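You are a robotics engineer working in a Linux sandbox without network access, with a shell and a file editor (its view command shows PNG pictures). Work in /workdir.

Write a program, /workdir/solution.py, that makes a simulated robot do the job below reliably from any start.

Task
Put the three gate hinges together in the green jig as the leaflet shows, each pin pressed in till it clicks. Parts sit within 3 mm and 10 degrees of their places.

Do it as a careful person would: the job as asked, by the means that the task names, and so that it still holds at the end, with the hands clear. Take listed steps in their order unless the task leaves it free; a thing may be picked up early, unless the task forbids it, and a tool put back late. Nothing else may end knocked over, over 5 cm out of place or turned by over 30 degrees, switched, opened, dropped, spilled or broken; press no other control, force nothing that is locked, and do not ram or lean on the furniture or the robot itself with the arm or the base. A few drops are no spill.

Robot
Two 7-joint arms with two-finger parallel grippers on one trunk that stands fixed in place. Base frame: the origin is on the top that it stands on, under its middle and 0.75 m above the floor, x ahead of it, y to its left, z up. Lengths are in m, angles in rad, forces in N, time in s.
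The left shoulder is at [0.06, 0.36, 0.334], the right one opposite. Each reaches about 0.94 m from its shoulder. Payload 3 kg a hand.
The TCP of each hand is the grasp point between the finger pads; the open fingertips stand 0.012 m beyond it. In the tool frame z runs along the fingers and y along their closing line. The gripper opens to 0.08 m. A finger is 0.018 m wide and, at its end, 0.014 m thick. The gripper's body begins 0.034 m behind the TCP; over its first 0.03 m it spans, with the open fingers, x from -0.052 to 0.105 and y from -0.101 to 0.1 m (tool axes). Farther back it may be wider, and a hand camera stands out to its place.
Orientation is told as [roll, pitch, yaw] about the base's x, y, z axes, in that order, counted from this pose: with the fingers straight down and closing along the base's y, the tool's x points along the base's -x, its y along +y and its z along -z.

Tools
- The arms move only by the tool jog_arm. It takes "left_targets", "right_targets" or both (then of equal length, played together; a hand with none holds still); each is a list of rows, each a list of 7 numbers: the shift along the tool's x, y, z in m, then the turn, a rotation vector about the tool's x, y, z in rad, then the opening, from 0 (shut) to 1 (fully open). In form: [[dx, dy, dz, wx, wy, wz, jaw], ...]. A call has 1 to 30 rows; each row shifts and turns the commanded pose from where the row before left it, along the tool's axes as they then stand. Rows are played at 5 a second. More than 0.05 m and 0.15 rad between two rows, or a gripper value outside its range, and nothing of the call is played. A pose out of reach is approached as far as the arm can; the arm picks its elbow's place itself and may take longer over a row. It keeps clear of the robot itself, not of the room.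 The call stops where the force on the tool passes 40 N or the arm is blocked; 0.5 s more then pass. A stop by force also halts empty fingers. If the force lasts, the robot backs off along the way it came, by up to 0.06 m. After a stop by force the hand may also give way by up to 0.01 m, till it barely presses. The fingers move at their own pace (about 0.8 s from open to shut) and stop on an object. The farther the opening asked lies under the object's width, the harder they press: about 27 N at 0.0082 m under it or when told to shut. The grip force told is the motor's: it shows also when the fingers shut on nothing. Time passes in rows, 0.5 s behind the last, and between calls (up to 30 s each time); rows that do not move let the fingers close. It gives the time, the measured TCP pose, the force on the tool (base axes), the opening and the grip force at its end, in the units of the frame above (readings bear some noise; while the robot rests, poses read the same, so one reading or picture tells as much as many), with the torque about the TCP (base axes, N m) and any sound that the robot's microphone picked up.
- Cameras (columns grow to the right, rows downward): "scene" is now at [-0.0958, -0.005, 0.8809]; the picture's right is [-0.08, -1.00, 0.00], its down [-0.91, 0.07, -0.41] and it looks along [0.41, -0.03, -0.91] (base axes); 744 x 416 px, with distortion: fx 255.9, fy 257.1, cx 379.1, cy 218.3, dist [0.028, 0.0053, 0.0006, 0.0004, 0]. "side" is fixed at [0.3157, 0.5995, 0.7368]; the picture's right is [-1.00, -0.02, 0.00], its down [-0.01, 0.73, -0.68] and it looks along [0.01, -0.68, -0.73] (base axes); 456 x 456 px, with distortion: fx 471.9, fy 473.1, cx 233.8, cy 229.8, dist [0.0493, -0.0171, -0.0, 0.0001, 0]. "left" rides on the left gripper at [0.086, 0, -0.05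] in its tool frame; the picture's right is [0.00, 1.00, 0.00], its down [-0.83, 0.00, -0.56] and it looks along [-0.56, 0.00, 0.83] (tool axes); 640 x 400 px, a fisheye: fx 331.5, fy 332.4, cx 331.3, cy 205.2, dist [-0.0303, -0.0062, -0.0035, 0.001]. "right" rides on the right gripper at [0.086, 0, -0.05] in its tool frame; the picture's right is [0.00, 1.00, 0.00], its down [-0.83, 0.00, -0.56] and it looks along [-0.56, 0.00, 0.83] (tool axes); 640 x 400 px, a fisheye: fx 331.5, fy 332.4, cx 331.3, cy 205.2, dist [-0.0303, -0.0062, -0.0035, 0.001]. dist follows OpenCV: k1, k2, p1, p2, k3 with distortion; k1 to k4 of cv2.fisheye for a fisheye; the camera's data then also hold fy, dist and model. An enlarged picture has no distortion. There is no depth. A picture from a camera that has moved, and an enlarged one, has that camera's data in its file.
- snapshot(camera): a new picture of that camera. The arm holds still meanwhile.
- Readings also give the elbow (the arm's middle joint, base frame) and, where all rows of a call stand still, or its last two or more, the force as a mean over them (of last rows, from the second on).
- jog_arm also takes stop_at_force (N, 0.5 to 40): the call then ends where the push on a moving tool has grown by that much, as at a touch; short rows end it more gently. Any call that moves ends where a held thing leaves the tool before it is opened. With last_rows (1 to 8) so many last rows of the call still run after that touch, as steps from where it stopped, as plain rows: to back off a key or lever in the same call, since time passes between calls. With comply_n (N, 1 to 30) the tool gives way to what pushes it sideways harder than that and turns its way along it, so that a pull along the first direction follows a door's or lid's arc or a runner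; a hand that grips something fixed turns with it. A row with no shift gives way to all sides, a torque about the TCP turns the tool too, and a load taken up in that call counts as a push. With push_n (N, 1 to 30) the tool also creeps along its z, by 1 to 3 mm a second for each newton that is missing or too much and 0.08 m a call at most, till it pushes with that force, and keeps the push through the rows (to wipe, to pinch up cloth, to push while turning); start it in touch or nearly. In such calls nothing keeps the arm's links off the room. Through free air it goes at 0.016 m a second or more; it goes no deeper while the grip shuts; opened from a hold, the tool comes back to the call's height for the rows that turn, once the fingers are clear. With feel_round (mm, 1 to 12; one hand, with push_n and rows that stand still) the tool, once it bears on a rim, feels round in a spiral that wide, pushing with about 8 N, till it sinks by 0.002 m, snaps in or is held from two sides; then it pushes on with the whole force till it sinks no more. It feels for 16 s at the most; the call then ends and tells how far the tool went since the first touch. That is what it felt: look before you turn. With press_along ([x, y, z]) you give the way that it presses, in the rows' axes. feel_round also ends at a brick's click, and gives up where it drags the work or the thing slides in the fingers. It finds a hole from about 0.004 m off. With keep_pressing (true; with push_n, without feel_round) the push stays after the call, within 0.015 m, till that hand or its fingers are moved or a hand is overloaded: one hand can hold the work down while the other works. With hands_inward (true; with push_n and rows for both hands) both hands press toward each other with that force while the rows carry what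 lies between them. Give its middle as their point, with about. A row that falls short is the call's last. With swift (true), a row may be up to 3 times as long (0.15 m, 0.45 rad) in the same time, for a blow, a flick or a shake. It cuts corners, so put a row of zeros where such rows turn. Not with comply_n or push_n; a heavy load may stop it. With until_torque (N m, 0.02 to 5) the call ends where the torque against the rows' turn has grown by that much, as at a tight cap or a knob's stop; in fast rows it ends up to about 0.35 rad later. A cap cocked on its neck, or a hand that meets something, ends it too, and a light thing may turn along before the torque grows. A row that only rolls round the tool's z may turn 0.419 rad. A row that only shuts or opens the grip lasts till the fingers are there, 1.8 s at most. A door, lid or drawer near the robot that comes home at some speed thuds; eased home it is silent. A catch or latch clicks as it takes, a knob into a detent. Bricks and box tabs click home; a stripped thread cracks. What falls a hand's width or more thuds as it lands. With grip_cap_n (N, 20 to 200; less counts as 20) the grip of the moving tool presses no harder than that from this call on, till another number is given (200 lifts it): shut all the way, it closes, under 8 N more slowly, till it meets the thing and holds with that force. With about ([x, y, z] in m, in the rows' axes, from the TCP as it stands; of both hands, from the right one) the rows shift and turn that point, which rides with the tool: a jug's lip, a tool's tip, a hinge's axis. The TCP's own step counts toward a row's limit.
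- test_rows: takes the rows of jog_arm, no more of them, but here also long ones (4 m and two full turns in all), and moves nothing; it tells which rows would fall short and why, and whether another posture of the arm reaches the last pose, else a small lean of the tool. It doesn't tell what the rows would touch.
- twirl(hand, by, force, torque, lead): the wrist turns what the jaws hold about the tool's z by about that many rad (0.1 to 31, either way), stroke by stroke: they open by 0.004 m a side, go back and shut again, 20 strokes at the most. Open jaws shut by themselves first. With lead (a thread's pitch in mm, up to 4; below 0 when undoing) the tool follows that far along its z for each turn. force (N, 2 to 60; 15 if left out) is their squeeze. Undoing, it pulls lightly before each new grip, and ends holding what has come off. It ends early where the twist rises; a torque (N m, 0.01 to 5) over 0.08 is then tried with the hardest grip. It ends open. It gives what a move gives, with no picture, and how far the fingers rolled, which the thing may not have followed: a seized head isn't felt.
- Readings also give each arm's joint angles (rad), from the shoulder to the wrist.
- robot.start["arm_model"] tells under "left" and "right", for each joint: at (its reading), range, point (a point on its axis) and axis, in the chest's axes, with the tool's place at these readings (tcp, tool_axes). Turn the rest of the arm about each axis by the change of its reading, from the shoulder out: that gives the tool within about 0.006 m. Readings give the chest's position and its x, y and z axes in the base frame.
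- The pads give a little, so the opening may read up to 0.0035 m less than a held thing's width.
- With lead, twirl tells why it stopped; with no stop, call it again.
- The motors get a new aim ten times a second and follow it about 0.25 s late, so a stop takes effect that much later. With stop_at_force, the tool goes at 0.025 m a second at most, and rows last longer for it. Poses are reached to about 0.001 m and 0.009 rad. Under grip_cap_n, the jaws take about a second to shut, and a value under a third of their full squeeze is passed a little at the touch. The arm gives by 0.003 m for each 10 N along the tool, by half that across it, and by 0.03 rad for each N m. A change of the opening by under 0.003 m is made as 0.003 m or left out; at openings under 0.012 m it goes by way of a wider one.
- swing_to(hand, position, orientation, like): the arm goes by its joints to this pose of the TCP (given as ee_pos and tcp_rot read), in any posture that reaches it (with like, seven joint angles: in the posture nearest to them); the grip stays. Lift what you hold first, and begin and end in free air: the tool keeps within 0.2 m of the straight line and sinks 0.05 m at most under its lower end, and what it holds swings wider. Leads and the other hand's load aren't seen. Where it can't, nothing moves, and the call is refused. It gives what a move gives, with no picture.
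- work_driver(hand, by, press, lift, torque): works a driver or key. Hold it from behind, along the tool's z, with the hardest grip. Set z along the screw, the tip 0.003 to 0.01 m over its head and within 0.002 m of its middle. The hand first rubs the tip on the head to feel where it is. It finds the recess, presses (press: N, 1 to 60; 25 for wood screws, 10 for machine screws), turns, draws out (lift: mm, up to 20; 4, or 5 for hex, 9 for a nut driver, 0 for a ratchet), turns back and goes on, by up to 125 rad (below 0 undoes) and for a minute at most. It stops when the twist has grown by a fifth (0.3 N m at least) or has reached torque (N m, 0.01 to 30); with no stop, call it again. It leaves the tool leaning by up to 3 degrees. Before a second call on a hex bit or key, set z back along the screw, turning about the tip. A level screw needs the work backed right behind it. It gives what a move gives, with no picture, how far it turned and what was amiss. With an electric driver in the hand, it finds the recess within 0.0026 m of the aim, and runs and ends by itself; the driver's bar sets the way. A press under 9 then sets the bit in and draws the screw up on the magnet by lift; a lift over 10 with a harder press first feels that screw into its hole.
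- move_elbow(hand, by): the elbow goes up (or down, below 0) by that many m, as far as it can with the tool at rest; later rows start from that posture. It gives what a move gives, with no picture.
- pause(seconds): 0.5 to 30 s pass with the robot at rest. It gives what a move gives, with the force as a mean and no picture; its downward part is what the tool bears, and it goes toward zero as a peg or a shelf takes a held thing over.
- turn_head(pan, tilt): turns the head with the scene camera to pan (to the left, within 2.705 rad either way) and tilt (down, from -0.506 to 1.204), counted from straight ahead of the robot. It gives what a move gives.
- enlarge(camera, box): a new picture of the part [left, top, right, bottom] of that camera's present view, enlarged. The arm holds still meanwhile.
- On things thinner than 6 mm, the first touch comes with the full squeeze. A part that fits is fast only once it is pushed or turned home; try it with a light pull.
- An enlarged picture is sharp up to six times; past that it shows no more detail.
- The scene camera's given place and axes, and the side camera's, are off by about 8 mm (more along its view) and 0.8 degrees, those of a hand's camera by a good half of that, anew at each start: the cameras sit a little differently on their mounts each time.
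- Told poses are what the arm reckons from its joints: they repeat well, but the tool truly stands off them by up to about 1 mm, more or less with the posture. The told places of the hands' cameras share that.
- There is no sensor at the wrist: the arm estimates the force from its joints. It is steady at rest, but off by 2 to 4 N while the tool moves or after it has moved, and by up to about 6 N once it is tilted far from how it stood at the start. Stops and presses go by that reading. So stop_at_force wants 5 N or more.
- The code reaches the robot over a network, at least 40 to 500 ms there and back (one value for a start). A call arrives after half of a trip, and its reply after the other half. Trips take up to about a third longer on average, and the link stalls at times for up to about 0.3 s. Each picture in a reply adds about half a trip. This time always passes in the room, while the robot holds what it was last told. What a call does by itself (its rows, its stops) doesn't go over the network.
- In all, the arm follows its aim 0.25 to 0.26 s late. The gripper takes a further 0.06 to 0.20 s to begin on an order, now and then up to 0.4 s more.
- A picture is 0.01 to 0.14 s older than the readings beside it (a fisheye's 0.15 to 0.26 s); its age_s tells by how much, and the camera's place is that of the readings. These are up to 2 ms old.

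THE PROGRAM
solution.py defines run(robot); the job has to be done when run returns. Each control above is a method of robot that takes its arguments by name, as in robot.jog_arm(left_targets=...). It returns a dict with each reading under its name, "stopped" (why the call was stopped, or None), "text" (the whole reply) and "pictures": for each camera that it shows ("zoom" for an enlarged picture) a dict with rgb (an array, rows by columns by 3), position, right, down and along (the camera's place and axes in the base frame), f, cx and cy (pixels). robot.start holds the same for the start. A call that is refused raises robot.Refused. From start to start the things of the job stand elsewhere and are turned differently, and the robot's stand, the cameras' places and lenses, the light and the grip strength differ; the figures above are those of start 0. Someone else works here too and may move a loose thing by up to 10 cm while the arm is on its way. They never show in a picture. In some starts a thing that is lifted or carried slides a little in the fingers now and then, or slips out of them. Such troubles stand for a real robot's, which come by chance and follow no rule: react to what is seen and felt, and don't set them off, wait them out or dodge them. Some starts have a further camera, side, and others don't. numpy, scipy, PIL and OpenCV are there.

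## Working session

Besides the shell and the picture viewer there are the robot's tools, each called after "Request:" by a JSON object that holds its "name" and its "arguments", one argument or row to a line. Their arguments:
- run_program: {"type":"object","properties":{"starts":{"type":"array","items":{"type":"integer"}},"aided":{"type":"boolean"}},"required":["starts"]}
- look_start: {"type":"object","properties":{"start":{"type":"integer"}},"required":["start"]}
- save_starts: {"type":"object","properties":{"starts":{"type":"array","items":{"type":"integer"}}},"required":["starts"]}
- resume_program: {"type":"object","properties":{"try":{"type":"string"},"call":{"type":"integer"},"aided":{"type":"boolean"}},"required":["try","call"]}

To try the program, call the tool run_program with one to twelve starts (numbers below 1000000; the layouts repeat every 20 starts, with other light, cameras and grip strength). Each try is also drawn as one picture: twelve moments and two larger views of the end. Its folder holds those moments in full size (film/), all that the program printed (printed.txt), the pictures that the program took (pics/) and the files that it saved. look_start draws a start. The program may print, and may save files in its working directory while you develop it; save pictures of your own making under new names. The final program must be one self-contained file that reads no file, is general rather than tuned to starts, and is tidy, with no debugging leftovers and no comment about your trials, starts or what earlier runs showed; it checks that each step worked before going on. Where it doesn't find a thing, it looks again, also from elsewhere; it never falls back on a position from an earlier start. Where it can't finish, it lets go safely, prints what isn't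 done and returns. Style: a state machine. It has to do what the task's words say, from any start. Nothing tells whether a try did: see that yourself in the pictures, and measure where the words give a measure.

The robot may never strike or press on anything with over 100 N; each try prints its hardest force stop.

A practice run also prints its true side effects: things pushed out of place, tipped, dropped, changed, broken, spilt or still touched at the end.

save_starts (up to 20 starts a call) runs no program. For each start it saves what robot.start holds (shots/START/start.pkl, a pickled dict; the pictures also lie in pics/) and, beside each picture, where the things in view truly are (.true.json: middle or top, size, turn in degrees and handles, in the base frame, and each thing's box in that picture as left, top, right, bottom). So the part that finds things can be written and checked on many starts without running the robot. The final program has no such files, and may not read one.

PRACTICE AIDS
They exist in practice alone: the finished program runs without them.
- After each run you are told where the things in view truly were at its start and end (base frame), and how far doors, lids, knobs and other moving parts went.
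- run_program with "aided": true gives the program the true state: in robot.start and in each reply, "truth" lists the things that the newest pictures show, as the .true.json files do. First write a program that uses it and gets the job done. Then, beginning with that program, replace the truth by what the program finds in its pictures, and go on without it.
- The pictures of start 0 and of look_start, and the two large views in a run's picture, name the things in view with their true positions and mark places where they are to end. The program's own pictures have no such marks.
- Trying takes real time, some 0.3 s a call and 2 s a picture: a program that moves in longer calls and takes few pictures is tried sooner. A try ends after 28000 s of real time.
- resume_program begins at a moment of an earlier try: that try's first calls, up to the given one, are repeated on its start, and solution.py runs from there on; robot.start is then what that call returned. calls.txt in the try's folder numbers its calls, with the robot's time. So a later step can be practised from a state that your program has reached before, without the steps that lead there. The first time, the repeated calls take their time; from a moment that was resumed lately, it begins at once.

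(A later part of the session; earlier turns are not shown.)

```bash
cd /workdir && cat src/h_sweep.py src/i_pilot.py src/j_scout.py
```

```text
# ---------------------------------------------------------------- searching the top

WORK_AREA = np.array([(0.04, -0.62), (0.58, 0.54)])


def around(place, reach):
    return np.clip([place[:2] - reach, place[:2] + reach], *WORK_AREA)


def grid(area, grain):
    x, y = (np.arange(low, high + grain, grain) for low, high in area.T)
    return np.stack(np.broadcast_arrays(x[:, None], y, 0.0), -1)


class Plan:
    """A view as it lies on the top when cast there from the camera, and its edges."""

    def __init__(self, view, grain, margin=0.12):
        self.view, self.eye, self.grain = view, view.camera[:3, 3], grain
        area = WORK_AREA + ((-margin,), (margin,))
        coarse = grid(area, 0.01)
        shown = coarse[self.project(coarse)[1], :2]
        area = np.array([shown.min(0) - 0.01, shown.max(0) + 0.01] if len(shown) else [area[0], area[0] + 0.03])
        self.corner, coarse = area[0], grid(area, 4 * grain)
        pixels, self.shown = self.project(grid(area, grain))
        eye, rays = view.mount[:3, 3], apply(inverse(view.tool), coarse.reshape(-1, 3)) - view.mount[:3, 3]
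        hidden = gripper_shape(view.opening).hides(eye + 0.17 * unit(rays), eye, 0.003).reshape(coarse.shape[:2])
        self.shown &= ~np.kron(hidden, np.ones((4, 4), bool))[:self.shown.shape[0], :self.shown.shape[1]]
        image = sample(cv2.GaussianBlur(view.image, (0, 0), 0.3 * max(1.0, grain * view.focal[0] / self.eye[2])), pixels)
        self.image, self.percent = image.astype(np.uint8), np.rint(100 * edge_maps(image) * self.shown).astype(np.int8)

    def project(self, places):
        points = apply(inverse(self.view.camera), places)
        pixels = self.view.pixels(points)
        return pixels, self.view.holds(pixels) & (unit(points)[..., 2] > 0.55)

    def cast(self, points):
        """Rows and columns of the plan on which points fall."""
        stretch = self.eye[2] / np.maximum(self.eye[2] - points[..., 2:], 0.02)
        return (self.eye[:2] + stretch * (points - self.eye)[..., :2] - self.corner) / self.grain

    def cells(self, points):
        cells = np.clip(self.cast(points) + 0.5, 0, np.array(self.shown.shape) - 1).astype(int)
        return cells[..., 0], cells[..., 1]

    def shows(self, points):
        return self.shown[self.cells(points)]

    def covers(self, area):
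        places = grid(area, 0.02)
        return self.shows(np.r_[places, places + 0.06 * UP]).any()

    def layers(self, points, ways):
        """Which of the edge maps suits each edge point."""
        way = self.cast(points + 0.1 * MM * ways) - self.cast(points)
        return np.round(np.arctan2(-way[..., 1], way[..., 0]) * DIRECTIONS / np.pi).astype(int) % DIRECTIONS

    def tally(self, shape, frame, dx, dy, most=100):
        """For the shape at each shift from frame: how well its edges are borne out, and what share is in sight."""
        eye = apply(inverse(frame), self.eye)
        points, ways = shape.outline(eye)
        seen = np.flatnonzero(~shape.hides(points, eye, -0.1 * MM))
        seen = seen[np.linspace(0, len(seen) - 1, min(most, len(seen))).astype(int)]
        places = apply(frame, points[seen])
        cells, layer = self.cast(places), self.layers(places, ways[seen] @ frame[:3, :3].T)
        rate = (self.cast(places + (1, 0, 0)) - cells)[:, :1]
        rows, columns = (np.clip(cells[:, i, None] + rate * shift + 0.5, 0, self.shown.shape[i] - 1).astype(int)
                         for i, shift in enumerate((dx, dy)))
        total = np.zeros((len(dx), len(dy)), np.int16)
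        for index, down, across in zip(layer, rows, columns):
            total += self.percent[index].take(down, 0).take(across, 1)
        return total / (100 * len(seen)), self.shown[rows[::5, :, None], columns[::5, None]].mean(0)


def sweep(plans, shape, rests, area, count, tile=0.09):
    """The likeliest frames of a shape that lies like one of the rests, shifted to anywhere in the area."""
    grain, found = plans[0].grain, []
    xs, ys = (np.array_split(np.arange(low, high + 1e-6, grain), 1 + int((high - low) / tile)) for low, high in area.T)
    for x, y in product(xs, ys):
        middle = np.array([x.mean(), y.mean(), 0])
        near = [plan for plan in plans if plan.covers(np.array([(x[0], y[0]), (x[-1], y[-1])]) + ((-0.02,), (0.02,)))]
        for rest in rests if near else []:
            merit, sight = np.sum([plan.tally(shape, shifted(rest, middle), x - middle[0], y - middle[1]) for plan in near], 0)
            merit /= sight + 0.7
            peaks = np.argwhere(merit == cv2.dilate(merit, np.ones((7, 7))))
            for i, j in peaks[np.argsort(-merit[tuple(peaks.T)])[:3]]:
                found.append((merit[i, j], rest, (x[i], y[j], 0)))
    result = []
    for merit, rest, shift in sorted(found, key=lambda each: -each[0])[:60 * count]:
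        frame = shifted(rest, shift)
        if len(result) < count and all(np.abs(difference(frame, other) / ((0.008,) * 3 + (0.5,) * 3)).max() > 1 for _, other in result):
            result.append((merit, frame))
    return result


def blade_yaws(plans, size, frame, count=2):
    """The likeliest directions of a blade whose barrel stands at the frame."""
    yaws, edges = np.radians(np.arange(0, 360, 1.5)), np.concatenate(with_blade(Shape(), size).edges)
    points, ways = (edges[:, i:i + 3] @ transposed(about_z(yaws)) for i in (0, 3))
    points = points + frame[:3, 3]
    merit = sum(plan.percent[(plan.layers(points, ways), *plan.cells(points))].mean(1) for plan in plans)
    merit = merit / (0.7 + sum(plan.shows(points).mean(1) for plan in plans))
    peaks = np.flatnonzero(merit == maximum_filter1d(merit, 7, mode="wrap"))
    return yaws[peaks[np.argsort(-merit[peaks])[:count]]]


def confirm(plans, shape, frame, spreads, screens=()):
    """How well the views, each by itself, show a shape near a frame (0 to 1), and where they put it."""
    steps, weights, count = [np.zeros(6)], [1.0], 40
    for plan in plans:
        trace = Trace(plan.view, shape, frame, screens) if plan.covers(around(frame[:3, 3], 0.05)) else None
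        if trace and len(trace.points) >= 20:
            into = inverse(plan.view.camera)
            step, share = settle([trace], lambda values: [into @ nudged(frame, values)], np.zeros(6), np.maximum(spreads, 1e-6))
            steps.append(step)
            weights.append(share * len(trace.points))
            count += len(trace.points)
    return sum(weights) / count, nudged(frame, np.average(steps, 0, weights))


def green_plates(plans):
    """The likeliest frames of the jig's plate, each way round, by its colour alone."""
    grain, middle = 2.5 * MM, np.r_[WORK_AREA.mean(0), PLATE_TOP]
    places, found = grid(np.array([(-0.65, -0.65), (0.65, 0.65)]), grain), []
    green, sight = np.zeros((2, *places.shape[:2]), np.float32)
    for plan in plans:
        colour, shown = sample(plan.image, plan.cast(places + middle)[..., ::-1]) + 10, plan.shows(places + middle)
        green += shown * np.clip(1 - colour[..., ::2].max(2) / colour[..., 1], 0, 0.25)
        sight += shown
    green, size = green / np.maximum(sight, 1), (2 * JIG_HALF[::-1] / grain).astype(int) | 1
    for yaw in np.radians(np.arange(0, 180, 2)):
        turned = sample(green, (places @ about_z(yaw).T - places[0, 0])[..., 1::-1] / grain)
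        merit = 2 * cv2.boxFilter(turned, -1, size, normalize=False) - cv2.boxFilter(turned, -1, size + 8, normalize=False)
        best = np.unravel_index(merit.argmax(), merit.shape)
        found.append((merit[best], *(middle + about_z(yaw) @ places[best])[:2], yaw))
    _, x, y, yaw = max(found)
    return [standing(x, y, 0, yaw + half_turn) for half_turn in (0, np.pi)]


# ---------------------------------------------------------------- choosing postures and ways

Stance = namedtuple("Stance", "cost slack hand joints park tool")
LEAST_SLACK = -0.002


def stances(hand, now, tools, lift, boxes, opening):
    """Postures lift above any of the tool poses, from which the hand can go straight down to it; best first.

    now holds the present joint angles of both arms. The other arm is parked elsewhere where that helps."""
    found = [postures(hand, tool, 90) for tool in tools]
    goals, joints = np.repeat(tools, [len(rows) for rows in found], 0), np.concatenate(found)
    usable = (joint_room(joints) > GAP_JOINT) & (np.abs(joints[:, 0]) < 2.2)
    goals, joints, result = goals[usable], joints[usable], []
    effort = 0.02 * np.abs(joints - now[hand]).sum(1) + 0.12 * joints[:, 4] ** 2 + 2 * np.maximum(0, joints[:, 3] - 2.8)

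    def cramp(slack):
        return 100 * np.maximum(0, 0.015 - slack) + 200 * np.maximum(0, 0.006 - slack)

    for index, park in enumerate([now[OTHER[hand]], *REST_POSTURES] if len(joints) else []):
        space = Space(hand, park, boxes, finger_balls(opening))
        slack = space.slack(joints)
        best = np.argsort(effort + cramp(slack))[:30]
        best = best[slack[best] > LEAST_SLACK]
        if len(best):
            tracks = glide(hand, joints[best], pose(lift * UP) @ goals[best])
            slack = space.slack(tracks.reshape(-1, 7)).reshape(len(best), -1).min(1)
            haste = np.abs(np.diff(tracks, axis=1)).max((1, 2))
            costs = effort[best] + cramp(slack) + 3 * haste + 0.2 * (index > 0)
            result += [Stance(cost, room, hand, track[-1], park, goal)
                       for cost, room, track, goal, pace in zip(costs, slack, tracks, goals[best], haste)
                       if room > LEAST_SLACK and pace < 0.25]
        if any(stance.slack > 0.013 for stance in result):
            break
        if index == 0 and Space(hand, None, boxes, space.extra).slack(joints).max() < max(
                [LEAST_SLACK] + [stance.slack + 0.002 for stance in result]):
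            break
    return sorted(result, key=lambda stance: stance.cost)


class Pilot:
    """Brings a hand from one place of work to the next."""

    def __init__(self, rig, bench):
        self.rig, self.bench = rig, bench
        self.load = {hand: np.zeros((0, 4)) for hand in HANDS}

    def stances(self, hand, tools, lift=0.0, without=(), opening=FULL_OPENING):
        now = {each: self.rig.joints(each) for each in HANDS}
        return stances(hand, now, tools, lift, self.bench.boxes(without), opening)

    def travel(self, hand, joints):
        """Swing an arm to a posture, round the things and the other arm."""
        extra = np.r_[finger_balls(self.rig.opening(hand)), self.load[hand]]
        for _ in range(3):
            if np.abs(self.rig.joints(hand) - joints).max() < 0.03:
                return
            space = Space(hand, self.rig.joints(OTHER[hand]), self.bench.boxes(), extra, boldness=0.5)
            way = space.route(self.rig.joints(hand), joints)
            if way is None:
                raise Trouble(f"the {hand} arm has no free way")
            if all(self.rig.swing(hand, posture) < 0.25 or posture is way[-1] for posture in way):
                return
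        raise Trouble(f"the {hand} arm does not follow its way")

    def take_up(self, choices):
        """Go to the first of the stances that the robot accepts."""
        trouble = Trouble("no posture reaches the place")
        for _ in range(5):
            if not choices:
                break
            stance = choices[0]
            try:
                if Space(OTHER[stance.hand], self.rig.joints(stance.hand), [], finger_balls(FULL_OPENING)).slack(stance.park) < 0:
                    self.travel(stance.hand, REST_POSTURES[0])
                self.travel(OTHER[stance.hand], stance.park)
                self.travel(stance.hand, stance.joints)
                if self.rig.reaches(stance.hand, stance.tool):
                    self.rig.call("pause", seconds=0.5)
                    return stance
            except Slipped:
                raise
            except Trouble as error:
                trouble = error
            choices = [other for other in choices if np.abs(other.joints - stance.joints).max() > 0.3]
        raise trouble


class Eyes:
    """The hand cameras."""

    def __init__(self, rig):
        pictures = rig.robot.start["pictures"]
        self.rig, self.told = rig, {hand: inverse(rig.tool(hand)) @ camera_pose(pictures[hand]) for hand in HANDS}
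        self.mount = dict(self.told)
        self.lens = {hand: self.view_of(hand, pictures[hand]) for hand in HANDS}

    def view_of(self, hand, picture):
        return View(picture, self.told[hand], self.mount[hand], self.rig.opening(hand))

    def part_of(self, hand, box):
        return self.view_of(hand, self.rig.call("enlarge", camera=hand, box=[int(value) for value in box])["pictures"]["zoom"])

    def tiles(self, hand, side=150):
        """Enlarged views of the middle of the picture, above the fingers."""
        left = self.lens[hand].centre[0] - 1.5 * side
        return [self.part_of(hand, (left + i * side, j * side, left + (i + 1) * side, (j + 1) * side))
                for i, j in product(range(3), range(2))]

    def whole(self, hand):
        return self.view_of(hand, self.rig.call("snapshot", camera=hand)["pictures"][hand])

    def close(self, hand, points, margin=0.006):
        """An enlarged view of the points, with a margin round them."""
        lens = self.lens[hand]
        points = np.reshape(points, (-1, 1, 3)) + margin * np.r_[np.eye(3), -np.eye(3)]
        pixels = lens.pixels(apply(inverse(self.rig.tool(hand) @ self.mount[hand]), points.reshape(-1, 3)))
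        low, high = np.clip(pixels.min(0), 0, lens.size), np.clip(pixels.max(0), 0, lens.size)
        half = np.clip((high - low).max() / 2, 54, lens.size.min() / 2)
        middle = np.clip((low + high) / 2, half, lens.size - half)
        return self.part_of(hand, (*(middle - half), *(middle + half)))


# ---------------------------------------------------------------- finding things

SEEN = 0.35
ROUGHLY = (0.008, 0.008, 0.005, 0.008, 0.008, 0.03)
OVERVIEW_HEIGHT = 0.36
SCAN_PLACES = (("right", 0.23, -0.25), ("right", 0.31, -0.4), ("left", 0.31, 0.12), ("left", 0.23, 0.28))
MORE_PLACES = (("right", 0.33, -0.2), ("right", 0.22, -0.45), ("right", 0.28, -0.05),
               ("left", 0.2, 0.1), ("left", 0.35, 0.35))


def sightings(plans, part, shape, levels, area, count=8):
    """Where the part may stand upright, each place with how well the views bear it out."""
    found, tilt = [], 0.004 if part.reach else 0.01
    for _, frame in sweep(plans, shape, [standing(0, 0, level) for level in levels], area, count) if plans else []:
        if any(apart(frame, lead) < 4 * MM for lead in part.false_leads):
            continue
        near = [plan for plan in plans if plan.covers(around(frame[:3, 3], 0.07))]
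        found.append(max((confirm(near, part.shape if part.reach else shape, frame @ standing(0, 0, 0, yaw),
                                  np.array([MM, MM, 0.7 * MM, tilt, tilt, 0.03 * (part.reach > 0)]))
                          for yaw in (blade_yaws(near, part.size, frame) if part.reach and near else [0.0])),
                         key=lambda fit: fit[0]))
    return found


def share_out(parts, found):
    """Give each part one of its sightings, no two of them at one place. Gives shares and frames."""
    places, table = [], {}
    for row, fits in enumerate(found):
        for share, frame in sorted(fits, key=lambda fit: fit[0]):
            column = next((i for i, place in enumerate(places) if apart(place, frame) < 0.015), len(places))
            places[column:column + 1] = places[column:column + 1] or [frame]
            table[row, column] = share, frame
    shares = np.zeros((len(parts), len(places)))
    for cell, (share, _) in table.items():
        shares[cell] = share
    cells = zip(*linear_sum_assignment(shares, maximize=True))
    return {parts[cell[0]]: table[cell] for cell in cells if cell in table}


class Scout:
    """Looks over the top with the hand cameras and keeps the bench up to date."""

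    def __init__(self, pilot, eyes):
        self.pilot, self.eyes, self.rig, self.bench = pilot, eyes, pilot.rig, pilot.bench
        self.overview = []

    def view_from(self, hand, tools):
        self.pilot.take_up(self.pilot.stances(hand, tools))
        return self.eyes.whole(hand)

    def hover(self, hands, place, distance, heading=0.0):
        """Bring one of the hands' cameras to look down on a place; gives that hand."""
        choices = []
        for hand, (pitch, cost) in product(hands, ((0.43, 0.0), (0.15, 0.3))):
            tools = [tool_down((0, 0, 0), heading + by, pitch) for by in (0, -0.3, 0.3)]
            aim = self.eyes.mount[hand] @ pose(distance * unit(np.array([0, -0.17, 1])))
            tools = [shifted(tool, (*place[:2], 0) - (tool @ aim)[:3, 3]) for tool in tools]
            choices += [stance._replace(cost=stance.cost + cost) for stance in self.pilot.stances(hand, tools)]
        return self.pilot.take_up(sorted(choices, key=lambda stance: stance.cost)).hand

    def scan(self, hands, place, distance=0.36, heading=0.0):
        """Plans of the top round a place; none where no camera gets there."""
        try:
            hand = self.hover(hands, place, distance, heading)
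        except Trouble:
            return []
        return [Plan(view, 0.8 * MM) for view in self.eyes.tiles(hand)]

    def survey(self, aside):
        """Find the leaflet and the jig, from high above."""
        for hand in HANDS:
            tool = self.rig.tool(hand)
            self.rig.jog(hand, shifted(tool, max(0, OVERVIEW_HEIGHT + 0.01 - tool[2, 3]) * UP), strides=0.04)
        self.overview = [(hand, self.view_from(hand, [tool_down((0.36, side * aside, OVERVIEW_HEIGHT), 0, pitch)]))
                         for (hand, side), pitch in product(zip(HANDS, (1, -1)), (0, 0.45))]
        self.find_jig([view for _, view in self.overview])
        self.find_leaflet()

    def find_leaflet(self):
        for hand, view in self.overview:
            view.mount = self.eyes.mount[hand]
        plans = [Plan(view, 4 * MM, margin=0.5) for _, view in self.overview]
        rests = [standing(0, 0, 0, yaw) for yaw in np.radians(np.arange(-45, 46, 1.5))]
        (merit, frame), = sweep(plans, leaflet_shape(), rests, np.array([(0.25, -0.45), (0.62, 0.45)]), 1, tile=2)
        if merit < 0.12:
            raise Trouble("the leaflet is not in sight")
        self.bench.leaflet = frame

    def find_jig(self, views):
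        bench, groups = self.bench, []
        for frame in green_plates([Plan(view, 2 * MM) for view in views]):
            screens = [(part.shape, frame @ part.seat) for part in bench.parts if part.seated]
            fits = [locate([view], bench.jig_shape, frame, ROUGHLY, screens, grain=1.5 * MM) for view in views]
            groups.append((sum(share for _, share in fits), frame, [fit for fit, share in fits if share > SEEN]))
        _, frame, fits = max(groups, key=lambda group: group[0])
        if not fits:
            raise Trouble("the jig is not in sight")
        x, y, _, _, _, by = np.mean([difference(frame, fit) for fit in fits], 0)
        bench.place_jig(nudged(frame, np.array([x, y, 0, 0, 0, by])))

    def find_jig_again(self):
        """Look for the jig round its last place; gives the hand that stays above it."""
        place = self.bench.jig[:3, 3]
        views = []
        for aside, heading in ((-0.06, 0.5), (0.03, -0.5)):
            hand = self.hover(HANDS, (max(place[0], 0.24), place[1] + aside), 0.38, heading)
            views.append(self.eyes.whole(hand))
        self.find_jig(views)
        return hand

    def calibrate(self, hand):
        """Find how the camera truly sits on the hand, by looking at the jig from three sides."""
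        bench, eyes, seen = self.bench, self.eyes, []
        for along, yaw in ((-0.045, 0.4), (0.045, 2.5), (0, -1.7)):
            tools = [tool_down(apply(bench.jig, (0, along, 0.14)), yaw + by) for by in (-0.35, 0, 0.35)]
            try:
                whole = self.view_from(hand, tools)
            except Trouble:
                continue
            frame, _ = locate([whole], bench.jig_shape, bench.jig, ROUGHLY, grain=1.5 * MM)
            views = [eyes.close(hand, apply(frame, rectangle(-0.035, 0.04, y - 0.02, y + 0.02, 0.02))) for y in SOCKETS[::2, 1]]
            frame, share = locate(views, bench.jig_shape, frame, (MM, MM, 2 * MM, 0.005, 0.005, 0.005))
            if share > SEEN:
                seen.append((views[0].tool, inverse(views[0].camera) @ frame))
        if len(seen) < 2:
            raise Trouble(f"the {hand} camera does not find the jig")

        def mount(values):
            return eyes.told[hand] @ nudged(np.eye(4), values[:6])

        def gaps(values):
            jig = nudged(bench.jig, values[6:])
            misses = [difference(jig, tool @ mount(values) @ local) * (1, 1, 1, 0.1, 0.1, 0.1) for tool, local in seen]
            return np.concatenate([*misses, values[8:11] * (10, 1, 1), values[3:6] * 0.01]) / MM

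        values = least_squares(gaps, np.zeros(12)).x
        eyes.mount[hand] = mount(values)
        bench.place_jig(nudged(bench.jig, values[6:]))

    def find_parts(self):
        """Find the parts that are still on their boards."""
        bench, plans = self.bench, []
        parts = [part for part in bench.parts if not part.seated]
        area = np.array([WORK_AREA[0], (min(WORK_AREA[1, 0], bench.leaflet[0, 3] + 0.05), WORK_AREA[1, 1])])
        for places, heading in ((SCAN_PLACES, 0.0), (MORE_PLACES, 0.6)):
            for hand, x, y in places:
                plans += self.scan([hand], (x, y), heading=heading * np.sign(y))
            found = share_out(parts, [sightings(plans, part, part.core, [part.store_level], area) for part in parts])
            found = {part: standing(*frame[:2, 3], part.store_level, yaw_of(frame))
                     for part, (share, frame) in found.items() if share > 0.25}
            if len(found) == len(parts):
                break
        moves = [frame[:3, 3] - part.home[:3, 3] for part, frame in found.items() if not part.reach and part.home is not None]
        if moves and bench.pin_block is not None:
            bench.pin_block = shifted(bench.pin_block, np.median(moves, 0))
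        for part in parts:
            part.frame, part.home = found.get(part), found.get(part, part.home)
        pins = np.array([frame[:2, 3] for part, frame in found.items() if part.kind == "pin"])
        if len(pins) == 3:
            across = np.linalg.svd(pins - pins.mean(0))[2][1]
            across *= np.sign(across[0])
            bench.pin_block = standing(*pins.mean(0), 0, np.arctan2(-across[0], across[1]))
        bench.surveyed = True

    def search(self, part, place):
        """Look for a part round the place where it was missed, then all over the top."""
        bench, plans = self.bench, []
        close = [(HANDS, (max(place[0], 0.22), place[1] + aside), 0.3, heading) for aside, heading in ((0.04, 0.4), (-0.04, -0.6))]
        wide = [([hand], (x, y), 0.36, 0.0) for hand, x, y in SCAN_PLACES + MORE_PLACES]
        taken = [other.frame for other in bench.parts if other is not part and other.frame is not None and not other.seated]
        for scans, area in ((close, around(place, 0.14)), (wide, WORK_AREA)):
            for scan in scans:
                plans += self.scan(*scan)
            seat = bench.jig @ part.seat
            found = sightings(plans, part, part.core, [part.store_level], area, 4)
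            found += sightings(plans, part, part.core if part.reach else part.shape, [0, BOARD_TOP, PIN_BLOCK_TOP], area)
            found += sightings(plans, part, part.core, seat[2, 3] + part.hang_heights(), around(seat[:3, 3], 0.003), 1)
            found = [(share, frame) for share, frame in found
                     if share > 0.3 and all(apart(frame, other) > 0.012 for other in taken)]
            if found:
                return part.upright(max(found, key=lambda fit: fit[0])[1])
        raise Trouble(f"the {part.name} is nowhere in sight")
```

```bash
cd /workdir && cat src/k_job.py
```

```text
# ---------------------------------------------------------------- the job

LIFT, LOOK_GAP, FINGER_PLAY = 0.05, 0.022, 0.014
MOST_TRIES = 12
FOOT_ROOM = 0.15


class State(Enum):
    SURVEY = auto()
    CALIBRATE = auto()
    FIND_PARTS = auto()
    NEXT_PART = auto()
    SEARCH = auto()
    SLIDE_BOARD = auto()
    APPROACH = auto()
    GRASP = auto()
    CARRY = auto()
    INSERT = auto()
    RELEASE = auto()
    CHECK = auto()
    TAMP = auto()
    SET_DOWN = auto()
    LET_GO = auto()
    BACK_OFF = auto()
    INSPECT = auto()
    PARK = auto()
    DONE = auto()


class Job:
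    """The state machine. Each state is the method of its name, which gives the next state."""

    def __init__(self, robot):
        self.rig, self.bench = Rig(robot), Bench()
        self.eyes, self.pilot = Eyes(self.rig), Pilot(self.rig, self.bench)
        self.scout = Scout(self.pilot, self.eyes)
        self.surveys, self.inspections, self.slid, self.given_up = 0, 0, False, set()
        self.part = self.hand = self.grip = self.grip_name = None
        self.held = self.taken_from = self.missed_at = self.goal = None
        self.insertions = 0

    def run(self):
        state = State.SURVEY
        while state is not State.DONE:
            try:
                state = getattr(self, state.name.lower())()
            except Trouble as trouble:
                print(f"{state.name.lower()}: {trouble}")
                state = self.way_out(state, trouble)
        undone = [part.name for part in self.bench.parts if not part.seated]
        print("Not in place: " + ", ".join(undone) if undone else "All three hinges are together.")

    def way_out(self, state, trouble):
        """The state that follows a step which went wrong."""
        if state is State.PARK:
            return State.DONE
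        if self.part is None:
            return State.SURVEY if self.surveys < 3 else State.PARK
        if state is State.FIND_PARTS:
            self.bench.surveyed = True
        if isinstance(trouble, Slipped):
            self.missed_at, self.part.frame = self.rig.tool(self.hand)[:3, 3], None
            self.forget_load()
        if self.held is not None:
            return State.LET_GO if state is State.SET_DOWN else State.SET_DOWN
        if state is State.SEARCH:
            self.part.tries += MOST_TRIES // 2
        return State.NEXT_PART if state in (State.SEARCH, State.BACK_OFF) else State.BACK_OFF

    # ------------------------------------------------------------ getting to know the bench

    def survey(self):
        self.surveys += 1
        self.scout.survey((0.21, 0.08, 0.32)[self.surveys - 1])
        return State.CALIBRATE

    def calibrate(self):
        for hand in HANDS[::-1]:
            self.pilot.travel(OTHER[hand], REST_POSTURES[0])
            self.scout.calibrate(hand)
        self.scout.find_leaflet()
        return State.FIND_PARTS

    def find_parts(self):
        self.scout.find_parts()
        return State.NEXT_PART

    def next_part(self):
        """The first part in the leaflet's order that is not in place yet."""
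        bench = self.bench
        if not bench.surveyed:
            return State.FIND_PARTS
        for part in bench.parts:
            if part.tries >= MOST_TRIES and not part.seated:
                self.given_up.add(part.size)
            if part.seated or part.size in self.given_up:
                continue
            self.part, self.insertions = part, 0
            part.tries += 1
            if part.frame is None:
                return State.SEARCH
            if not part.reach and apart(part.frame, bench.jig @ part.seat) < 4 * MM:
                return State.TAMP
            cramped = part.kind == "washer" and not self.slid and bench.room_for_washers() < FOOT_ROOM
            return State.SLIDE_BOARD if cramped else State.APPROACH
        return State.INSPECT if self.inspections < 3 else State.PARK

    def search(self):
        place = self.bench.jig[:3, 3] if self.missed_at is None else self.missed_at
        self.bench.note(self.part, self.scout.search(self.part, place))
        return State.NEXT_PART

    def slide_board(self):
        """Push the pin board a little away from the arm's foot, so that a hand gets at the washers."""
        bench, rig, gap = self.bench, self.rig, 0.011
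        self.slid, away = True, bench.pin_block[:3, 1]
        length = gap + min(0.035, FOOT_ROOM + 0.02 - bench.room_for_washers())
        place = apply(bench.pin_block, (0, -PIN_BLOCK_HALF[1] - gap - FINGER_WIDTH / 2, BOARD_TOP + FINGERTIP + 5 * MM))
        tools = [tool_down(place, yaw_of(bench.pin_block) + side * np.pi / 2, pitch)
                 for side in (-1, 1) for pitch in (0, -0.17, 0.17)]
        self.take_up_either(tools, LIFT, [], FULL_OPENING)
        if not self.lower([(0.03, 0.01), (0, 0.005)], (8,), 2.5 * MM):
            raise Trouble("the fingers do not get behind the pin block")
        rig.jog(self.hand, shifted(self.goal, length * away), strides=0.002, stop_at_force=15)
        tool = rig.tool(self.hand)
        bench.shift_pin_board(max(0, difference(self.goal, tool)[:3] @ away - gap) * away)
        rig.jog(self.hand, shifted(tool, -0.006 * away), shifted(tool, LIFT * UP - 0.006 * away))
        return State.NEXT_PART

    def take_up_either(self, tools, lift, without, opening):
        """Bring the handier of the empty hands to lift above one of the tool poses, which becomes the goal."""
        choices = [stance for hand in HANDS for stance in self.pilot.stances(hand, tools, lift, without, opening)]
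        stance = self.pilot.take_up(sorted(choices, key=lambda stance: stance.cost))
        self.hand, self.goal = stance.hand, stance.tool
        self.rig.set_opening(self.hand, opening)

    # ------------------------------------------------------------ picking up

    def choose_grip(self):
        """The handiest hand and grip that serve both where the part is and at its seat; gives the stances."""
        part, least, choices = self.part, np.inf, []
        seat, stack = self.bench.jig @ part.seat, self.bench.stack(part.size)
        for (index, grip), hand in product(enumerate(part.grips()), HANDS):
            if grip.cost + 0.6 > least or (hand, index) in part.bad_grips:
                continue
            opening = grip.width + FINGER_PLAY
            here = self.pilot.stances(hand, [part.frame @ tool for tool in grip.tools], LIFT, [part], opening)
            if not here or grip.cost + here[0].cost + 0.3 > least:
                continue
            there = self.pilot.stances(hand, [seat @ tool for tool in grip.tools], part.depth + LOOK_GAP, [part, *stack], opening)
            if there and grip.cost + here[0].cost + there[0].cost < least:
                least, choices = grip.cost + here[0].cost + there[0].cost, here
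                self.hand, self.grip, self.grip_name = hand, grip, (hand, index)
        if not choices:
            part.tries = MOST_TRIES
            raise Trouble(f"no grip on the {part.name} is in reach")
        return choices

    def see_lying(self, spread):
        """Take a close look at the part where it should be. Tells whether it is there, and notes its place."""
        part, fits = self.part, {}
        view = self.eyes.close(self.hand, part.corners(part.frame), 0.004 + 2 * spread)
        screens, tilt = self.bench.screens(part.frame, [part]), 0.004 if part.reach else 0.015
        for other in self.bench.parts:
            if other.kind == part.kind and not other.seated:
                shape = other.core if part.kind == "pin" and part.stored() else other.shape
                fits[other] = locate([view], shape, part.frame, (spread, spread, 0.7 * MM, tilt, tilt, 15 * spread * (part.reach > 0)), screens)
        best = max(fits, key=lambda other: fits[other][1])
        frame, share = fits[best]
        if share < SEEN:
            # Where a part has left its board untouched, others may have been moved with it.
            self.bench.surveyed = not part.stored()
            part.false_leads.append(part.frame)
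            self.missed_at, part.frame = part.frame[:3, 3], None
            raise Trouble(f"the {part.name} is not where it was")
        if best is not part:
            part.frame, part.home, best.frame, best.home = best.frame, best.home, part.frame, part.home
            raise Trouble(f"the {best.name} was taken for the {part.name}")
        part.frame = part.upright(frame)
        return frame

    def approach(self):
        part = self.part
        choices = self.choose_grip()
        self.rig.set_opening(self.hand, self.grip.width + FINGER_PLAY)
        try:
            hold = inverse(part.frame) @ self.pilot.take_up(choices).tool
        except Trouble:
            part.bad_grips.add(self.grip_name)
            raise
        self.see_lying(0.002)
        self.goal = part.frame @ hold
        return State.GRASP

    def height_left(self):
        return self.rig.tool(self.hand)[2, 3] - self.goal[2, 3]

    def lower(self, stages, forces, enough):
        """Go down to the goal through (height, stride) stages till a touch. Tells whether it got low enough."""
        for force in forces:
            ahead = [(height, stride) for height, stride in stages if height < self.height_left() - MM] or stages[-1:]
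            self.rig.jog(self.hand, *[shifted(self.goal, height * UP) for height, _ in ahead],
                         strides=[stride for _, stride in ahead], stop_at_force=force)
            if self.height_left() < enough:
                return True
        return False

    def rise(self, height):
        """Go straight up, till the hand is that high above the goal."""
        self.rig.jog(self.hand, shifted(self.rig.tool(self.hand), (height - self.height_left()) * UP), strides=0.015)

    def grasp(self):
        rig, part, hand = self.rig, self.part, self.hand
        if not self.lower([(0.04, 0.01), (0, 0.01)], (8, 12), 2.5 * MM):
            part.bad_grips.add(self.grip_name)
            raise Trouble(f"the fingers do not get round the {part.name}")
        frame = self.see_lying(0.001)
        self.held, self.taken_from, part.frame = inverse(rig.tool(hand)) @ frame, part.frame, None
        rig.set_opening(hand, 0.0)
        rig.jog(hand, shifted(rig.tool(hand), LIFT * UP))
        self.see_held()
        return State.CARRY

    def see_held(self):
        """Check that the part is in the hand, and note how it sits there: it may have slid down."""
        part, hand = self.part, self.hand
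        if self.rig.opening(hand) < max(0.4 * MM, self.grip.width - 4 * MM):
            raise Slipped(f"the {part.name} is not in the hand")
        spreads, sags = (1.2 * MM, MM, 1.5 * MM, 0.015, 0.05, 0.06 * (part.reach > 0)), np.arange(5) * 4 * MM
        for _ in range(3):
            view = self.eyes.close(hand, part.corners(self.rig.tool(hand) @ self.held))
            before = view.tool @ self.held
            fits = [locate([view], part.shape, shifted(before, -sag * UP), spreads, pivot=view.tool) for sag in sags]
            frame, share = fits[np.argmax([share for _, share in fits] - 6 * sags)]
            self.held = inverse(view.tool) @ frame
            if np.abs(part.corners(frame) - part.corners(before)).max() < 2 * MM:
                break
        self.pilot.load[hand] = part.balls(self.held)
        if share < 0.3:
            raise Trouble(f"the {part.name} does not sit in the hand as it should")

    def forget_load(self):
        self.held, self.pilot.load[self.hand] = None, np.zeros((0, 4))

    # ------------------------------------------------------------ putting in

    def bring_over(self, frames, lift, without):
        """Carry the part to lift above one of the frames; gives that frame."""
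        tools = [frame @ inverse(self.held) for frame in frames]
        return self.pilot.take_up(self.pilot.stances(self.hand, tools, lift, without, self.grip.width + 0.01)).tool @ self.held

    def see_socket(self, part):
        """A close view of the part's place in the jig, and the jig's frame in it; None if the jig is not there."""
        bench, y = self.bench, SOCKETS[part.size, 1]
        seat = bench.jig @ part.seat
        points = [apply(seat, rectangle(-0.022, 0.022, -0.022, 0.022, part.depth)),
                  apply(bench.jig, rectangle(-0.035, 0.04, y - 0.022, y + 0.022, 0.015))]
        if self.held is None:
            points += [part.corners(shifted(seat, lift * UP)) for lift in (0, part.hang_heights()[-1])]
        view = self.eyes.close(self.hand, np.concatenate(points), 0.002)
        screens = bench.screens(seat) + ([] if self.held is None else [(part.shape, view.tool @ self.held)])
        jig, share = locate([view], bench.jig_shape, bench.jig, (1.5 * MM, 1.5 * MM, 0.7 * MM, 0.003, 0.003, 0.005), screens)
        if share < SEEN:
            return view, None
        if apart(jig, bench.jig) > 2 * MM:
            bench.place_jig(standing(*jig[:2, 3], 0, yaw_of(jig)))
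        return view, jig

    def see_seat(self):
        """Where the part's seat is, by a close look past the held part; None if the jig is not there."""
        bench, part = self.bench, self.part
        view, jig = self.see_socket(part)
        if jig is None:
            return None
        seat, stack = jig @ part.seat, bench.stack(part.size)
        if stack:
            base = stack[min(1, len(stack) - 1)]
            screens = [(part.shape, view.tool @ self.held), (bench.jig_shape, jig)]
            screens += [(other.shape, jig @ other.seat) for other in stack if other is not base]
            spreads = (0.6 * MM, 0.6 * MM, (1.5 if base.kind == "pin" else 0.4) * MM, 0.01, 0.01, 0.02 * (base.reach > 0))
            frame, share = locate([view], base.shape, jig @ base.seat, spreads, screens)
            if share > SEEN:
                seat[:2, 3] = apply(frame, base.height * UP)[:2]
        return seat

    def carry(self):
        bench, part = self.bench, self.part
        self.insertions += 1
        if self.insertions > 4:
            raise Trouble(f"the {part.name} does not go in")
        seat = bench.jig @ part.seat
        spins = [0] if part.reach else np.arange(18) * np.pi / 9
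        try:
            spin = inverse(seat) @ self.bring_over([seat @ standing(0, 0, 0, yaw) for yaw in spins],
                                                   part.depth + LOOK_GAP, bench.stack(part.size))
        except Trouble as trouble:
            if not isinstance(trouble, Slipped):
                part.bad_grips.add(self.grip_name)
            raise
        self.see_held()
        seat = self.see_seat()
        if seat is None:
            self.scout.find_jig_again()
            return State.CARRY
        self.goal = seat @ spin @ inverse(self.held)
        return State.INSERT

    def insert(self):
        part, rig = self.part, self.rig
        rig.clicked = False
        rig.jog(self.hand, *[shifted(self.goal, (part.depth + gap) * UP) for gap in (0.015, 0.006)])
        stages = [(part.depth + 2 * MM, 4 * MM), (part.depth - 4 * MM, 2 * MM), (part.stand_off + 3 * MM, 5 * MM),
                  (part.stand_off if part.kind == "washer" else -MM, 1.5 * MM)]
        # A washer is safe to let go once it is over the pin.
        enough = part.depth - 3 * MM if part.kind == "washer" else part.stand_off + 2.5 * MM
        if not self.lower(stages, (10, 14, 18), enough) and not rig.clicked:
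            # A part that has slid in the fingers is deeper in than the hand's place tells.
            seat = self.goal @ self.held
            self.see_held()
            self.goal = seat @ inverse(self.held)
            if self.height_left() > enough:
                self.rise(part.depth + LOOK_GAP)
                return State.CARRY
        self.press_home((16, 22, 28))
        return State.RELEASE

    def press_home(self, forces):
        """Press a pin down, harder each time, till it clicks."""
        for force in forces:
            if self.part.kind == "pin" and not self.rig.clicked:
                self.rig.push_down(self.hand, force)

    def release(self):
        part = self.part
        self.rig.set_opening(self.hand, self.grip.width + 0.01)
        self.forget_load()
        part.frame = self.bench.jig @ part.seat
        self.rise(part.depth + LOOK_GAP)
        return State.TAMP if part.kind == "pin" and not self.rig.clicked else State.CHECK

    def tamp(self):
        """Push a pin home with the tips of the shut fingers, or a washer with the tips astride its pin."""
        part, bench, jig = self.part, self.bench, self.bench.jig
        top = apply(jig @ part.seat, (part.height + FINGERTIP) * UP)
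        opening = 0.0 if part.kind == "pin" else 2 * PIN_RADIUS[part.size] + 4 * MM
        self.take_up_either([tool_down(top, yaw) for yaw in np.arange(24) * np.pi / 12],
                            part.depth + LOOK_GAP, [*bench.stack(part.size), part], opening)
        _, seen = self.see_socket(part)
        if seen is not None and apart(seen, jig) < 5 * MM:
            self.goal, self.rig.clicked = seen @ inverse(jig) @ self.goal, False
            self.lower([(part.depth + 0.004, 0.006), (0, 0.003)], (10, 14), part.stand_off + 2.5 * MM)
            self.press_home((22, 30))
            self.rise(part.depth + LOOK_GAP)
        self.rig.set_opening(self.hand, 0.04)
        return State.CHECK

    def see_in_jig(self, part):
        """Look how the part sits in the jig, and note it."""
        bench = self.bench
        view, jig = self.see_socket(part)
        if jig is None:
            self.hand = self.scout.find_jig_again()
            view, jig = self.see_socket(part)
        if jig is None:
            raise Trouble("the jig is not in sight")
        seat, spreads = jig @ part.seat, (MM, MM, 1.5 * MM, 0.02, 0.02, 0.04 * (part.reach > 0))
        screens = [(bench.jig_shape, jig), *bench.screens(seat, [part])]
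        fits = [locate([view], part.shape, shifted(seat, lift * UP), spreads, screens) for lift in part.hang_heights()]
        fits = [(frame, share - 3 * abs(frame[2, 3] - seat[2, 3])) for frame, share in fits
                if share > part.convincing and frame[2, 3] > seat[2, 3] - 2 * MM]
        bench.note(part, bench.jig @ inverse(jig) @ max(fits, key=lambda fit: fit[1])[0] if fits else None)
        if not part.seated:
            self.missed_at = seat[:3, 3]
            print(f"The {part.name} does not sit as it should.")

    def check(self):
        self.see_in_jig(self.part)
        return State.NEXT_PART

    def inspect(self):
        """Look at each hinge once more, now that all are done."""
        bench = self.bench
        self.inspections += 1
        tops = [bench.stack(size)[-1] for size in range(3) if bench.stack(size)]
        self.hand = self.scout.hover(HANDS, bench.jig[:3, 3], 0.36)
        for part in tops:
            self.see_in_jig(part)
        return State.PARK if all(part.seated for part in tops) else State.NEXT_PART

    # ------------------------------------------------------------ getting out of trouble

    def set_down(self):
        """Put the held part back where it was taken from."""
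        self.rig.jog(self.hand, shifted(self.rig.tool(self.hand), 0.03 * UP))
        self.goal = self.bring_over([self.taken_from], LIFT, self.bench.stack(self.part.size)) @ inverse(self.held)
        return State.LET_GO

    def let_go(self):
        """Lower the held part till it rests, and open the hand."""
        tool = self.rig.tool(self.hand)
        self.goal = shifted(tool, -self.part.corners(tool @ self.held)[:, 2].min() * UP)
        self.missed_at = tool[:3, 3]
        self.forget_load()
        self.lower([(0.03, 0.008), (-MM, 0.003)], (8,), 0.0)
        return State.BACK_OFF

    def back_off(self):
        """Open the hand and lift it clear."""
        if self.hand:
            self.rig.set_opening(self.hand, max(self.rig.aim[self.hand], self.rig.opening(self.hand) + 0.01, 0.03))
            tool = self.rig.tool(self.hand)
            self.rig.jog(self.hand, shifted(tool, np.clip(0.15 - tool[2, 3], 0, 0.06) * UP), strides=0.02)
        return State.NEXT_PART

    def park(self):
        for hand in sorted(HANDS, key=lambda each: each != self.hand):
            self.pilot.travel(hand, REST_POSTURES[0])
        return State.DONE


def run(robot):
    Job(robot).run()
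```

```bash
cd /workdir && cat harness.py harness2.py ed.py mem.py drop1.py ends.py brief.sh replay.py
```

```text
import pickle as _pickle, time as _time
np.set_printoptions(precision=4, suppress=True, linewidth=200)
class _Spy:
    def __init__(s, robot):
        s._r = robot; s.start = robot.start; s.Refused = robot.Refused; s.log = [('start', {}, robot.start)]; s.n = 0
    def __getattr__(s, name):
        f = getattr(s._r, name)
        def g(**k):
            t = _time.time(); s.n += 1
            try: r = f(**k)
            except s.Refused as e:
                print('  [%d] %s REFUSED %s' % (s.n, name, e), {a: np.round(b, 3).tolist() for a, b in k.items() if a in ('like', 'position')}); s.log.append((name, k, {'refused': str(e), 'pictures': {}})); raise
            rr = dict(r); rr['pictures'] = {c: {a: (b if a != 'rgb' else cv2.imencode('.png', b)[1]) for a, b in p.items() if a != 'rgb' or KEEP_RGB} for c, p in r.get('pictures', {}).items()}
            s.log.append((name, k, rr))
            if 'left_ee_pos' in r:
                h = s.h = k.get('hand') or ('left' if 'left_targets' in k else 'right' if 'right_targets' in k else s.__dict__.get('h', 'right'))
                opts = {a: b for a, b in k.items() if 'targets' not in a and a not in ('hand', 'position', 'orientation', 'like', 'press_along')}
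                extra = [l.split('; the commanded pose')[0] for l in r['text'].split('\n') if not l.startswith(('left_', 'right_', 'chest', 'head', 'time_s', 'stops so far')) and 'joints allow' not in l]
                dq = ' dq %.2f' % np.abs(np.array(k['like']) - r[h + '_joint angles']).max() if 'like' in k else ''
                if VERBOSE or extra or r['stopped']:
                    print('  [%d] %.0fs %s %s %s p%s r%s F%s w%s%s %s' % (s.n, r['time_s'], name, h[0], opts or '', r[h + '_ee_pos'], r[h + '_tcp_rot'], r[h + '_force'], r[h + '_gripper_width'], dq, ' | '.join(extra)))
            return r
        return g
_run = run
def run(robot):
    spy = _Spy(robot); t = _time.time()
    try: _run(spy)
    finally:
        _pickle.dump(spy.log, open('log.pkl', 'wb')); print('real time %.0f s' % (_time.time() - t)); print(' ' * 2500)


# ---- development spy (not part of the final program)
KEEP_RGB=True; VERBOSE=True
def mm(d): return '[%s | %s]'%(' '.join('%.1f'%(v*1000) for v in d[:3]),' '.join('%.1f'%np.degrees(v) for v in d[3:]))
import sys as _sys
_locate=locate
def locate(views,shape,frame,*a,**k):
    f,q=_locate(views,shape,frame,*a,**k); who=_sys._getframe(1).f_code.co_name
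    if who not in('see_held','see_in_jig'): print('#',who,mm(difference(frame,f)),'q %.2f'%q)
    else: _Q.append(q)
    return f,q
_Q=[]
_sh=Job.see_held
def _see_held(self):
    b=self.held; _Q.clear()
    try: _sh(self)
    finally: print('# see_held',mm(difference(b,self.held)),'q %.2f'%max(_Q+[0]),len(_Q))
Job.see_held=_see_held
def _traced(name):
    f=getattr(Job,name)
    def g(self):
        if name=='approach': print('=====',self.part.name,np.round(self.part.frame[:3,3],4),'%.0f'%np.degrees(yaw_of(self.part.frame)))
        elif name!='next_part': print('--',name)
        return f(self)
    setattr(Job,name,g)
for _s in State:
    if _s is not State.DONE: _traced(_s.name.lower())
_cg=Job.choose_grip
def _choose(self):
    c=_cg(self); print('# grip',self.grip_name,'cost %.2f slack %.0f'%(self.grip.cost+c[0].cost,c[0].slack*1e3)); return c
Job.choose_grip=_choose
_so=share_out
def share_out(parts,found):
    r=_so(parts,found)
    for p,fits in zip(parts,found): print('# found',p.name,*(('%.2f'%r[p][0],np.round(r[p][1][:3,3],4),'%.0f'%np.degrees(yaw_of(r[p][1]))) if p in r else ()),np.round(sorted(-q for q,_ in fits)[:4],2)*-1)
    return r
_nt=Bench.note
def _note(self,p,f):
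    _nt(self,p,f); print("# note",p.name,None if f is None else mm(difference(self.jig@p.seat,f)),p.seated,np.round(_Q[-len(p.hang_heights()):],2))
Bench.note=_note
_lo=Job.lower
def _lower(self,*a):
    r=_lo(self,*a); print('# miss',mm(difference(self.goal,self.rig.tool(self.hand))),r); return r
Job.lower=_lower
_cal=Scout.calibrate
def _calibrate(self,h):
    _cal(self,h); d=inverse(self.eyes.told[h])@self.eyes.mount[h]; d=difference(np.eye(4),d)
    print('# mount',h,'[%s | %s]'%(' '.join('%.3f'%(v*1000) for v in d[:3]),' '.join('%.3f'%np.degrees(v) for v in d[3:])),'jig',self.bench.jig[:3,3],np.degrees(yaw_of(self.bench.jig)))
Scout.calibrate=_calibrate
def sub(f,a,b,n=1):
    f='/workdir/src/'+f if '/' not in f and f[1]=='_' else f
    s=open(f).read(); assert s.count(a)>=1,(f,a); assert n==0 or s.count(a)==1,('many',f,a); open(f,'w').write(s.replace(a,b))
def between(f,a,b,new):
    f='/workdir/src/'+f if '/' not in f and f[1]=='_' else f
    s=open(f).read(); i=s.index(a); j=s.index(b,i) if b else len(s); open(f,'w').write(s[:i]+new+s[j:])
import sys,pickle,cv2,numpy as np,glob,resource,time
run=sys.argv[1]
G={}; exec(compile(''.join(open(f).read() for f in sorted(glob.glob('src/[a-k]_*.py'))),'sol','exec'),G)
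L=pickle.load(open(f'runs/{run}/log.pkl','rb'))[:int(sys.argv[2])]
rss=lambda: resource.getrusage(resource.RUSAGE_SELF).ru_maxrss/1024
print('after load',rss())
class Fake:
    class Refused(Exception): pass
    start=L[0][2]; n=0; top=0; t=time.process_time()
    def __getattr__(s,name):
        def g(**k):
            s.n+=1; dt=time.process_time()-s.t; s.t+=dt
            if rss()>s.top+15 or dt>3: s.top=rss(); print(s.n,name,'%.0f MB %.1f s'%(s.top,dt))
            if s.n>=len(L) or L[s.n][0]!=name: raise SystemExit(f'diverged at {s.n} {name} {time.process_time():.0f} s')
            r=dict(L[s.n][2])
            if 'refused' in r: raise s.Refused(r['refused'])
            r['pictures']={c:{**p,'rgb':cv2.imdecode(p['rgb'],1)} for c,p in r['pictures'].items()}
            if s.n==62: print([p['rgb'].shape for p in r['pictures'].values()])
            return r
        return g
G['run'](Fake())

_rng=np.random.default_rng(int(abs(_sys.modules[__name__].__dict__.get('SEED',1))))
def _drop(self):
    rig,part,hand=self.rig,self.part,self.hand
    rng=np.random.default_rng(int(rig.reading['time_s']*10))
    tool=rig.tool(hand); mode='still' if rng.uniform()<.3 else 'moving'
    if mode=='moving':
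        to=self.bench.jig@part.seat; d=(to[:3,3]-tool[:3,3])*(1,1,0)*rng.uniform(.3,.9)+rng.normal(size=3)*(.02,.02,0)
        try:
            T=shifted(tool,d-0.04*unit(d)+rng.uniform(0,.03)*UP)
            self.pilot.take_up(self.pilot.stances(hand,[pose(T[:3,3],about_z(a)@T[:3,:3]) for a in np.arange(8)*np.pi/4],opening=.04))
            rig.aim[hand]=self.grip.width+.012
            rig.play(hand,rig.rows(hand,[shifted(rig.tool(hand),.08*unit(d))],.025))
        except Trouble as e: print(e)
    rig.set_opening(hand,self.grip.width+.014)
    place=rig.tool(hand)[:3,3]; self.forget_load(); part.frame=None; part.seated=False
    self.back_off()
    print('# DROP',part.name,mode,place,'call',self.rig.robot.n)
    for aside,heading in ((0.04,0.4),(-0.04,-0.6)):
        h=self.scout.hover(HANDS,(max(place[0],.22),place[1]+aside),.3,heading); self.eyes.tiles(h)
    print('# END',self.rig.robot.n)
    self.eyes.whole(h)
    part.dropped=True
    return State.NEXT_PART
Job.carry=_drop
def _next(self):
    for k in (0,4,8,11,3,7,1,5,9,6,2,10):
        part=self.bench.parts[k]
        if not hasattr(part,'dropped') and part.tries<1 and part.frame is not None:
            self.part=part; part.tries+=1; return State.APPROACH
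    return State.PARK
Job.next_part=_next
"""judge pasted-free: summary per run from printed.txt"""
import sys,re,glob
for d in sys.argv[1:]:
    t=open(d+'/printed.txt').read(); out=[]
    part=''
    for l in t.split('\n'):
        if l.startswith('====='): part=' '.join(l.split('[')[0].split()[1:]).replace(' leaf','')
        m=re.match(r'# see_held \[([^\]]*)\] q ([\d.]+)',l)
        if m:
            v=[float(x) for x in m.group(1).replace('|',' ').split()]
            if max(map(abs,v[:3]))>2.2 or max(map(abs,v[3:]))>3 or float(m.group(2))<.4: out.append(f'{part} held[{m.group(1)}] q{m.group(2)}')
        elif re.match(r'[a-z_]+: |The |Not in|All three|Traceback|\w+Error',l): out.append(l[:110])
        elif re.match(r'-- (tamp|search|set_down|let_go|slide)',l) or l.startswith('!!'): out.append(l[3:])
        elif l.startswith('# miss') and 'False' in l: out.append(part+l[1:])
        elif 'passed its limit' in l: out.append(part+' '+re.search(r'at \d+ N',l).group(0))
    n=t.count('-- find_parts')
    print(d[5:],f'find x{n}' if n>1 else '','; '.join(out)[:int(__import__('os').environ.get('W',900))])
#!/bin/bash
# compact story of a run: troubles, refusals, grips
for d in "$@"; do echo; echo "== $d"; grep -vE "^  \[|^-- (grasp|carry|insert|release|check|survey|calibrate|find_parts|park)|^# (see_|found|mount|calibrate|find_jig|<|miss.*True|check|listcomp)|^ *$|^real" $d/printed.txt | sed -e 's/===== //' -e 's/ \[[-0-9. ]*\] -\?[0-9]*$//' -e 's/# grip (.\(.\)[a-z]*., \([0-9]*\)) cost [0-9.]* slack /\1\2 s/' -e 's/ leaf//' | tr '\n' ';' | cut -c1-${W:-1500}; echo; done
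"""replay a logged run offline with the solution that ran; dump the see_held cases"""
import sys,pickle,cv2,numpy as np,io,contextlib
run=sys.argv[1]
import glob
src=''.join(open(f).read() for f in sorted(glob.glob((sys.argv[2] if len(sys.argv)>2 else 'src')+'/[a-k]_*.py')))
G={}; exec(compile(src,'sol','exec'),G)
L=pickle.load(open(f'runs/{run}/log.pkl','rb'))[:int(__import__('os').environ.get('UPTO',9999))]
class Fake:
    class Refused(Exception): pass
    start=L[0][2]; n=0
    def __getattr__(s,name):
        def g(**k):
            s.n+=1
            if s.n>=len(L) or L[s.n][0]!=name: raise SystemExit(f'diverged at {s.n} {name}')
            r=dict(L[s.n][2])
            if 'refused' in r: raise s.Refused(r['refused'])
            r['pictures']={c:{**p,'rgb':cv2.imdecode(p['rgb'],1)} for c,p in r['pictures'].items()}
            return r
        return g
fake=Fake(); cases=[]; job=G['Job'](fake); _loc=G['locate']
def loc(views,shape,frame,spreads,*a,**k):
    f,q=_loc(views,shape,frame,spreads,*a,**k); who=sys._getframe(1).f_code.co_name
    if who in('see_held','see_in_jig','see_seat','see_lying'):
        v=views[0]; p=sys._getframe(1).f_locals.get('other') if who=='see_lying' else sys._getframe(1).f_locals['part']
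        cases.append(dict(run=run,who=who,n=fake.n,part=(p.kind,p.size),view=dict(v.__dict__,image=v.image.astype(np.uint8)),frame=frame,found=f,q=q,spreads=spreads,
            jig=sys._getframe(1).f_locals.get('jig',job.bench.jig),held=job.held,grip=job.grip and job.grip.width,frames=[(x.frame,x.seated) for x in job.bench.parts]))
    return f,q
G['locate']=loc
try: job.run()
finally: pickle.dump(cases,open(f'cases/{run}.pkl','wb')); print(run,len(cases),fake.n,len(L))
```

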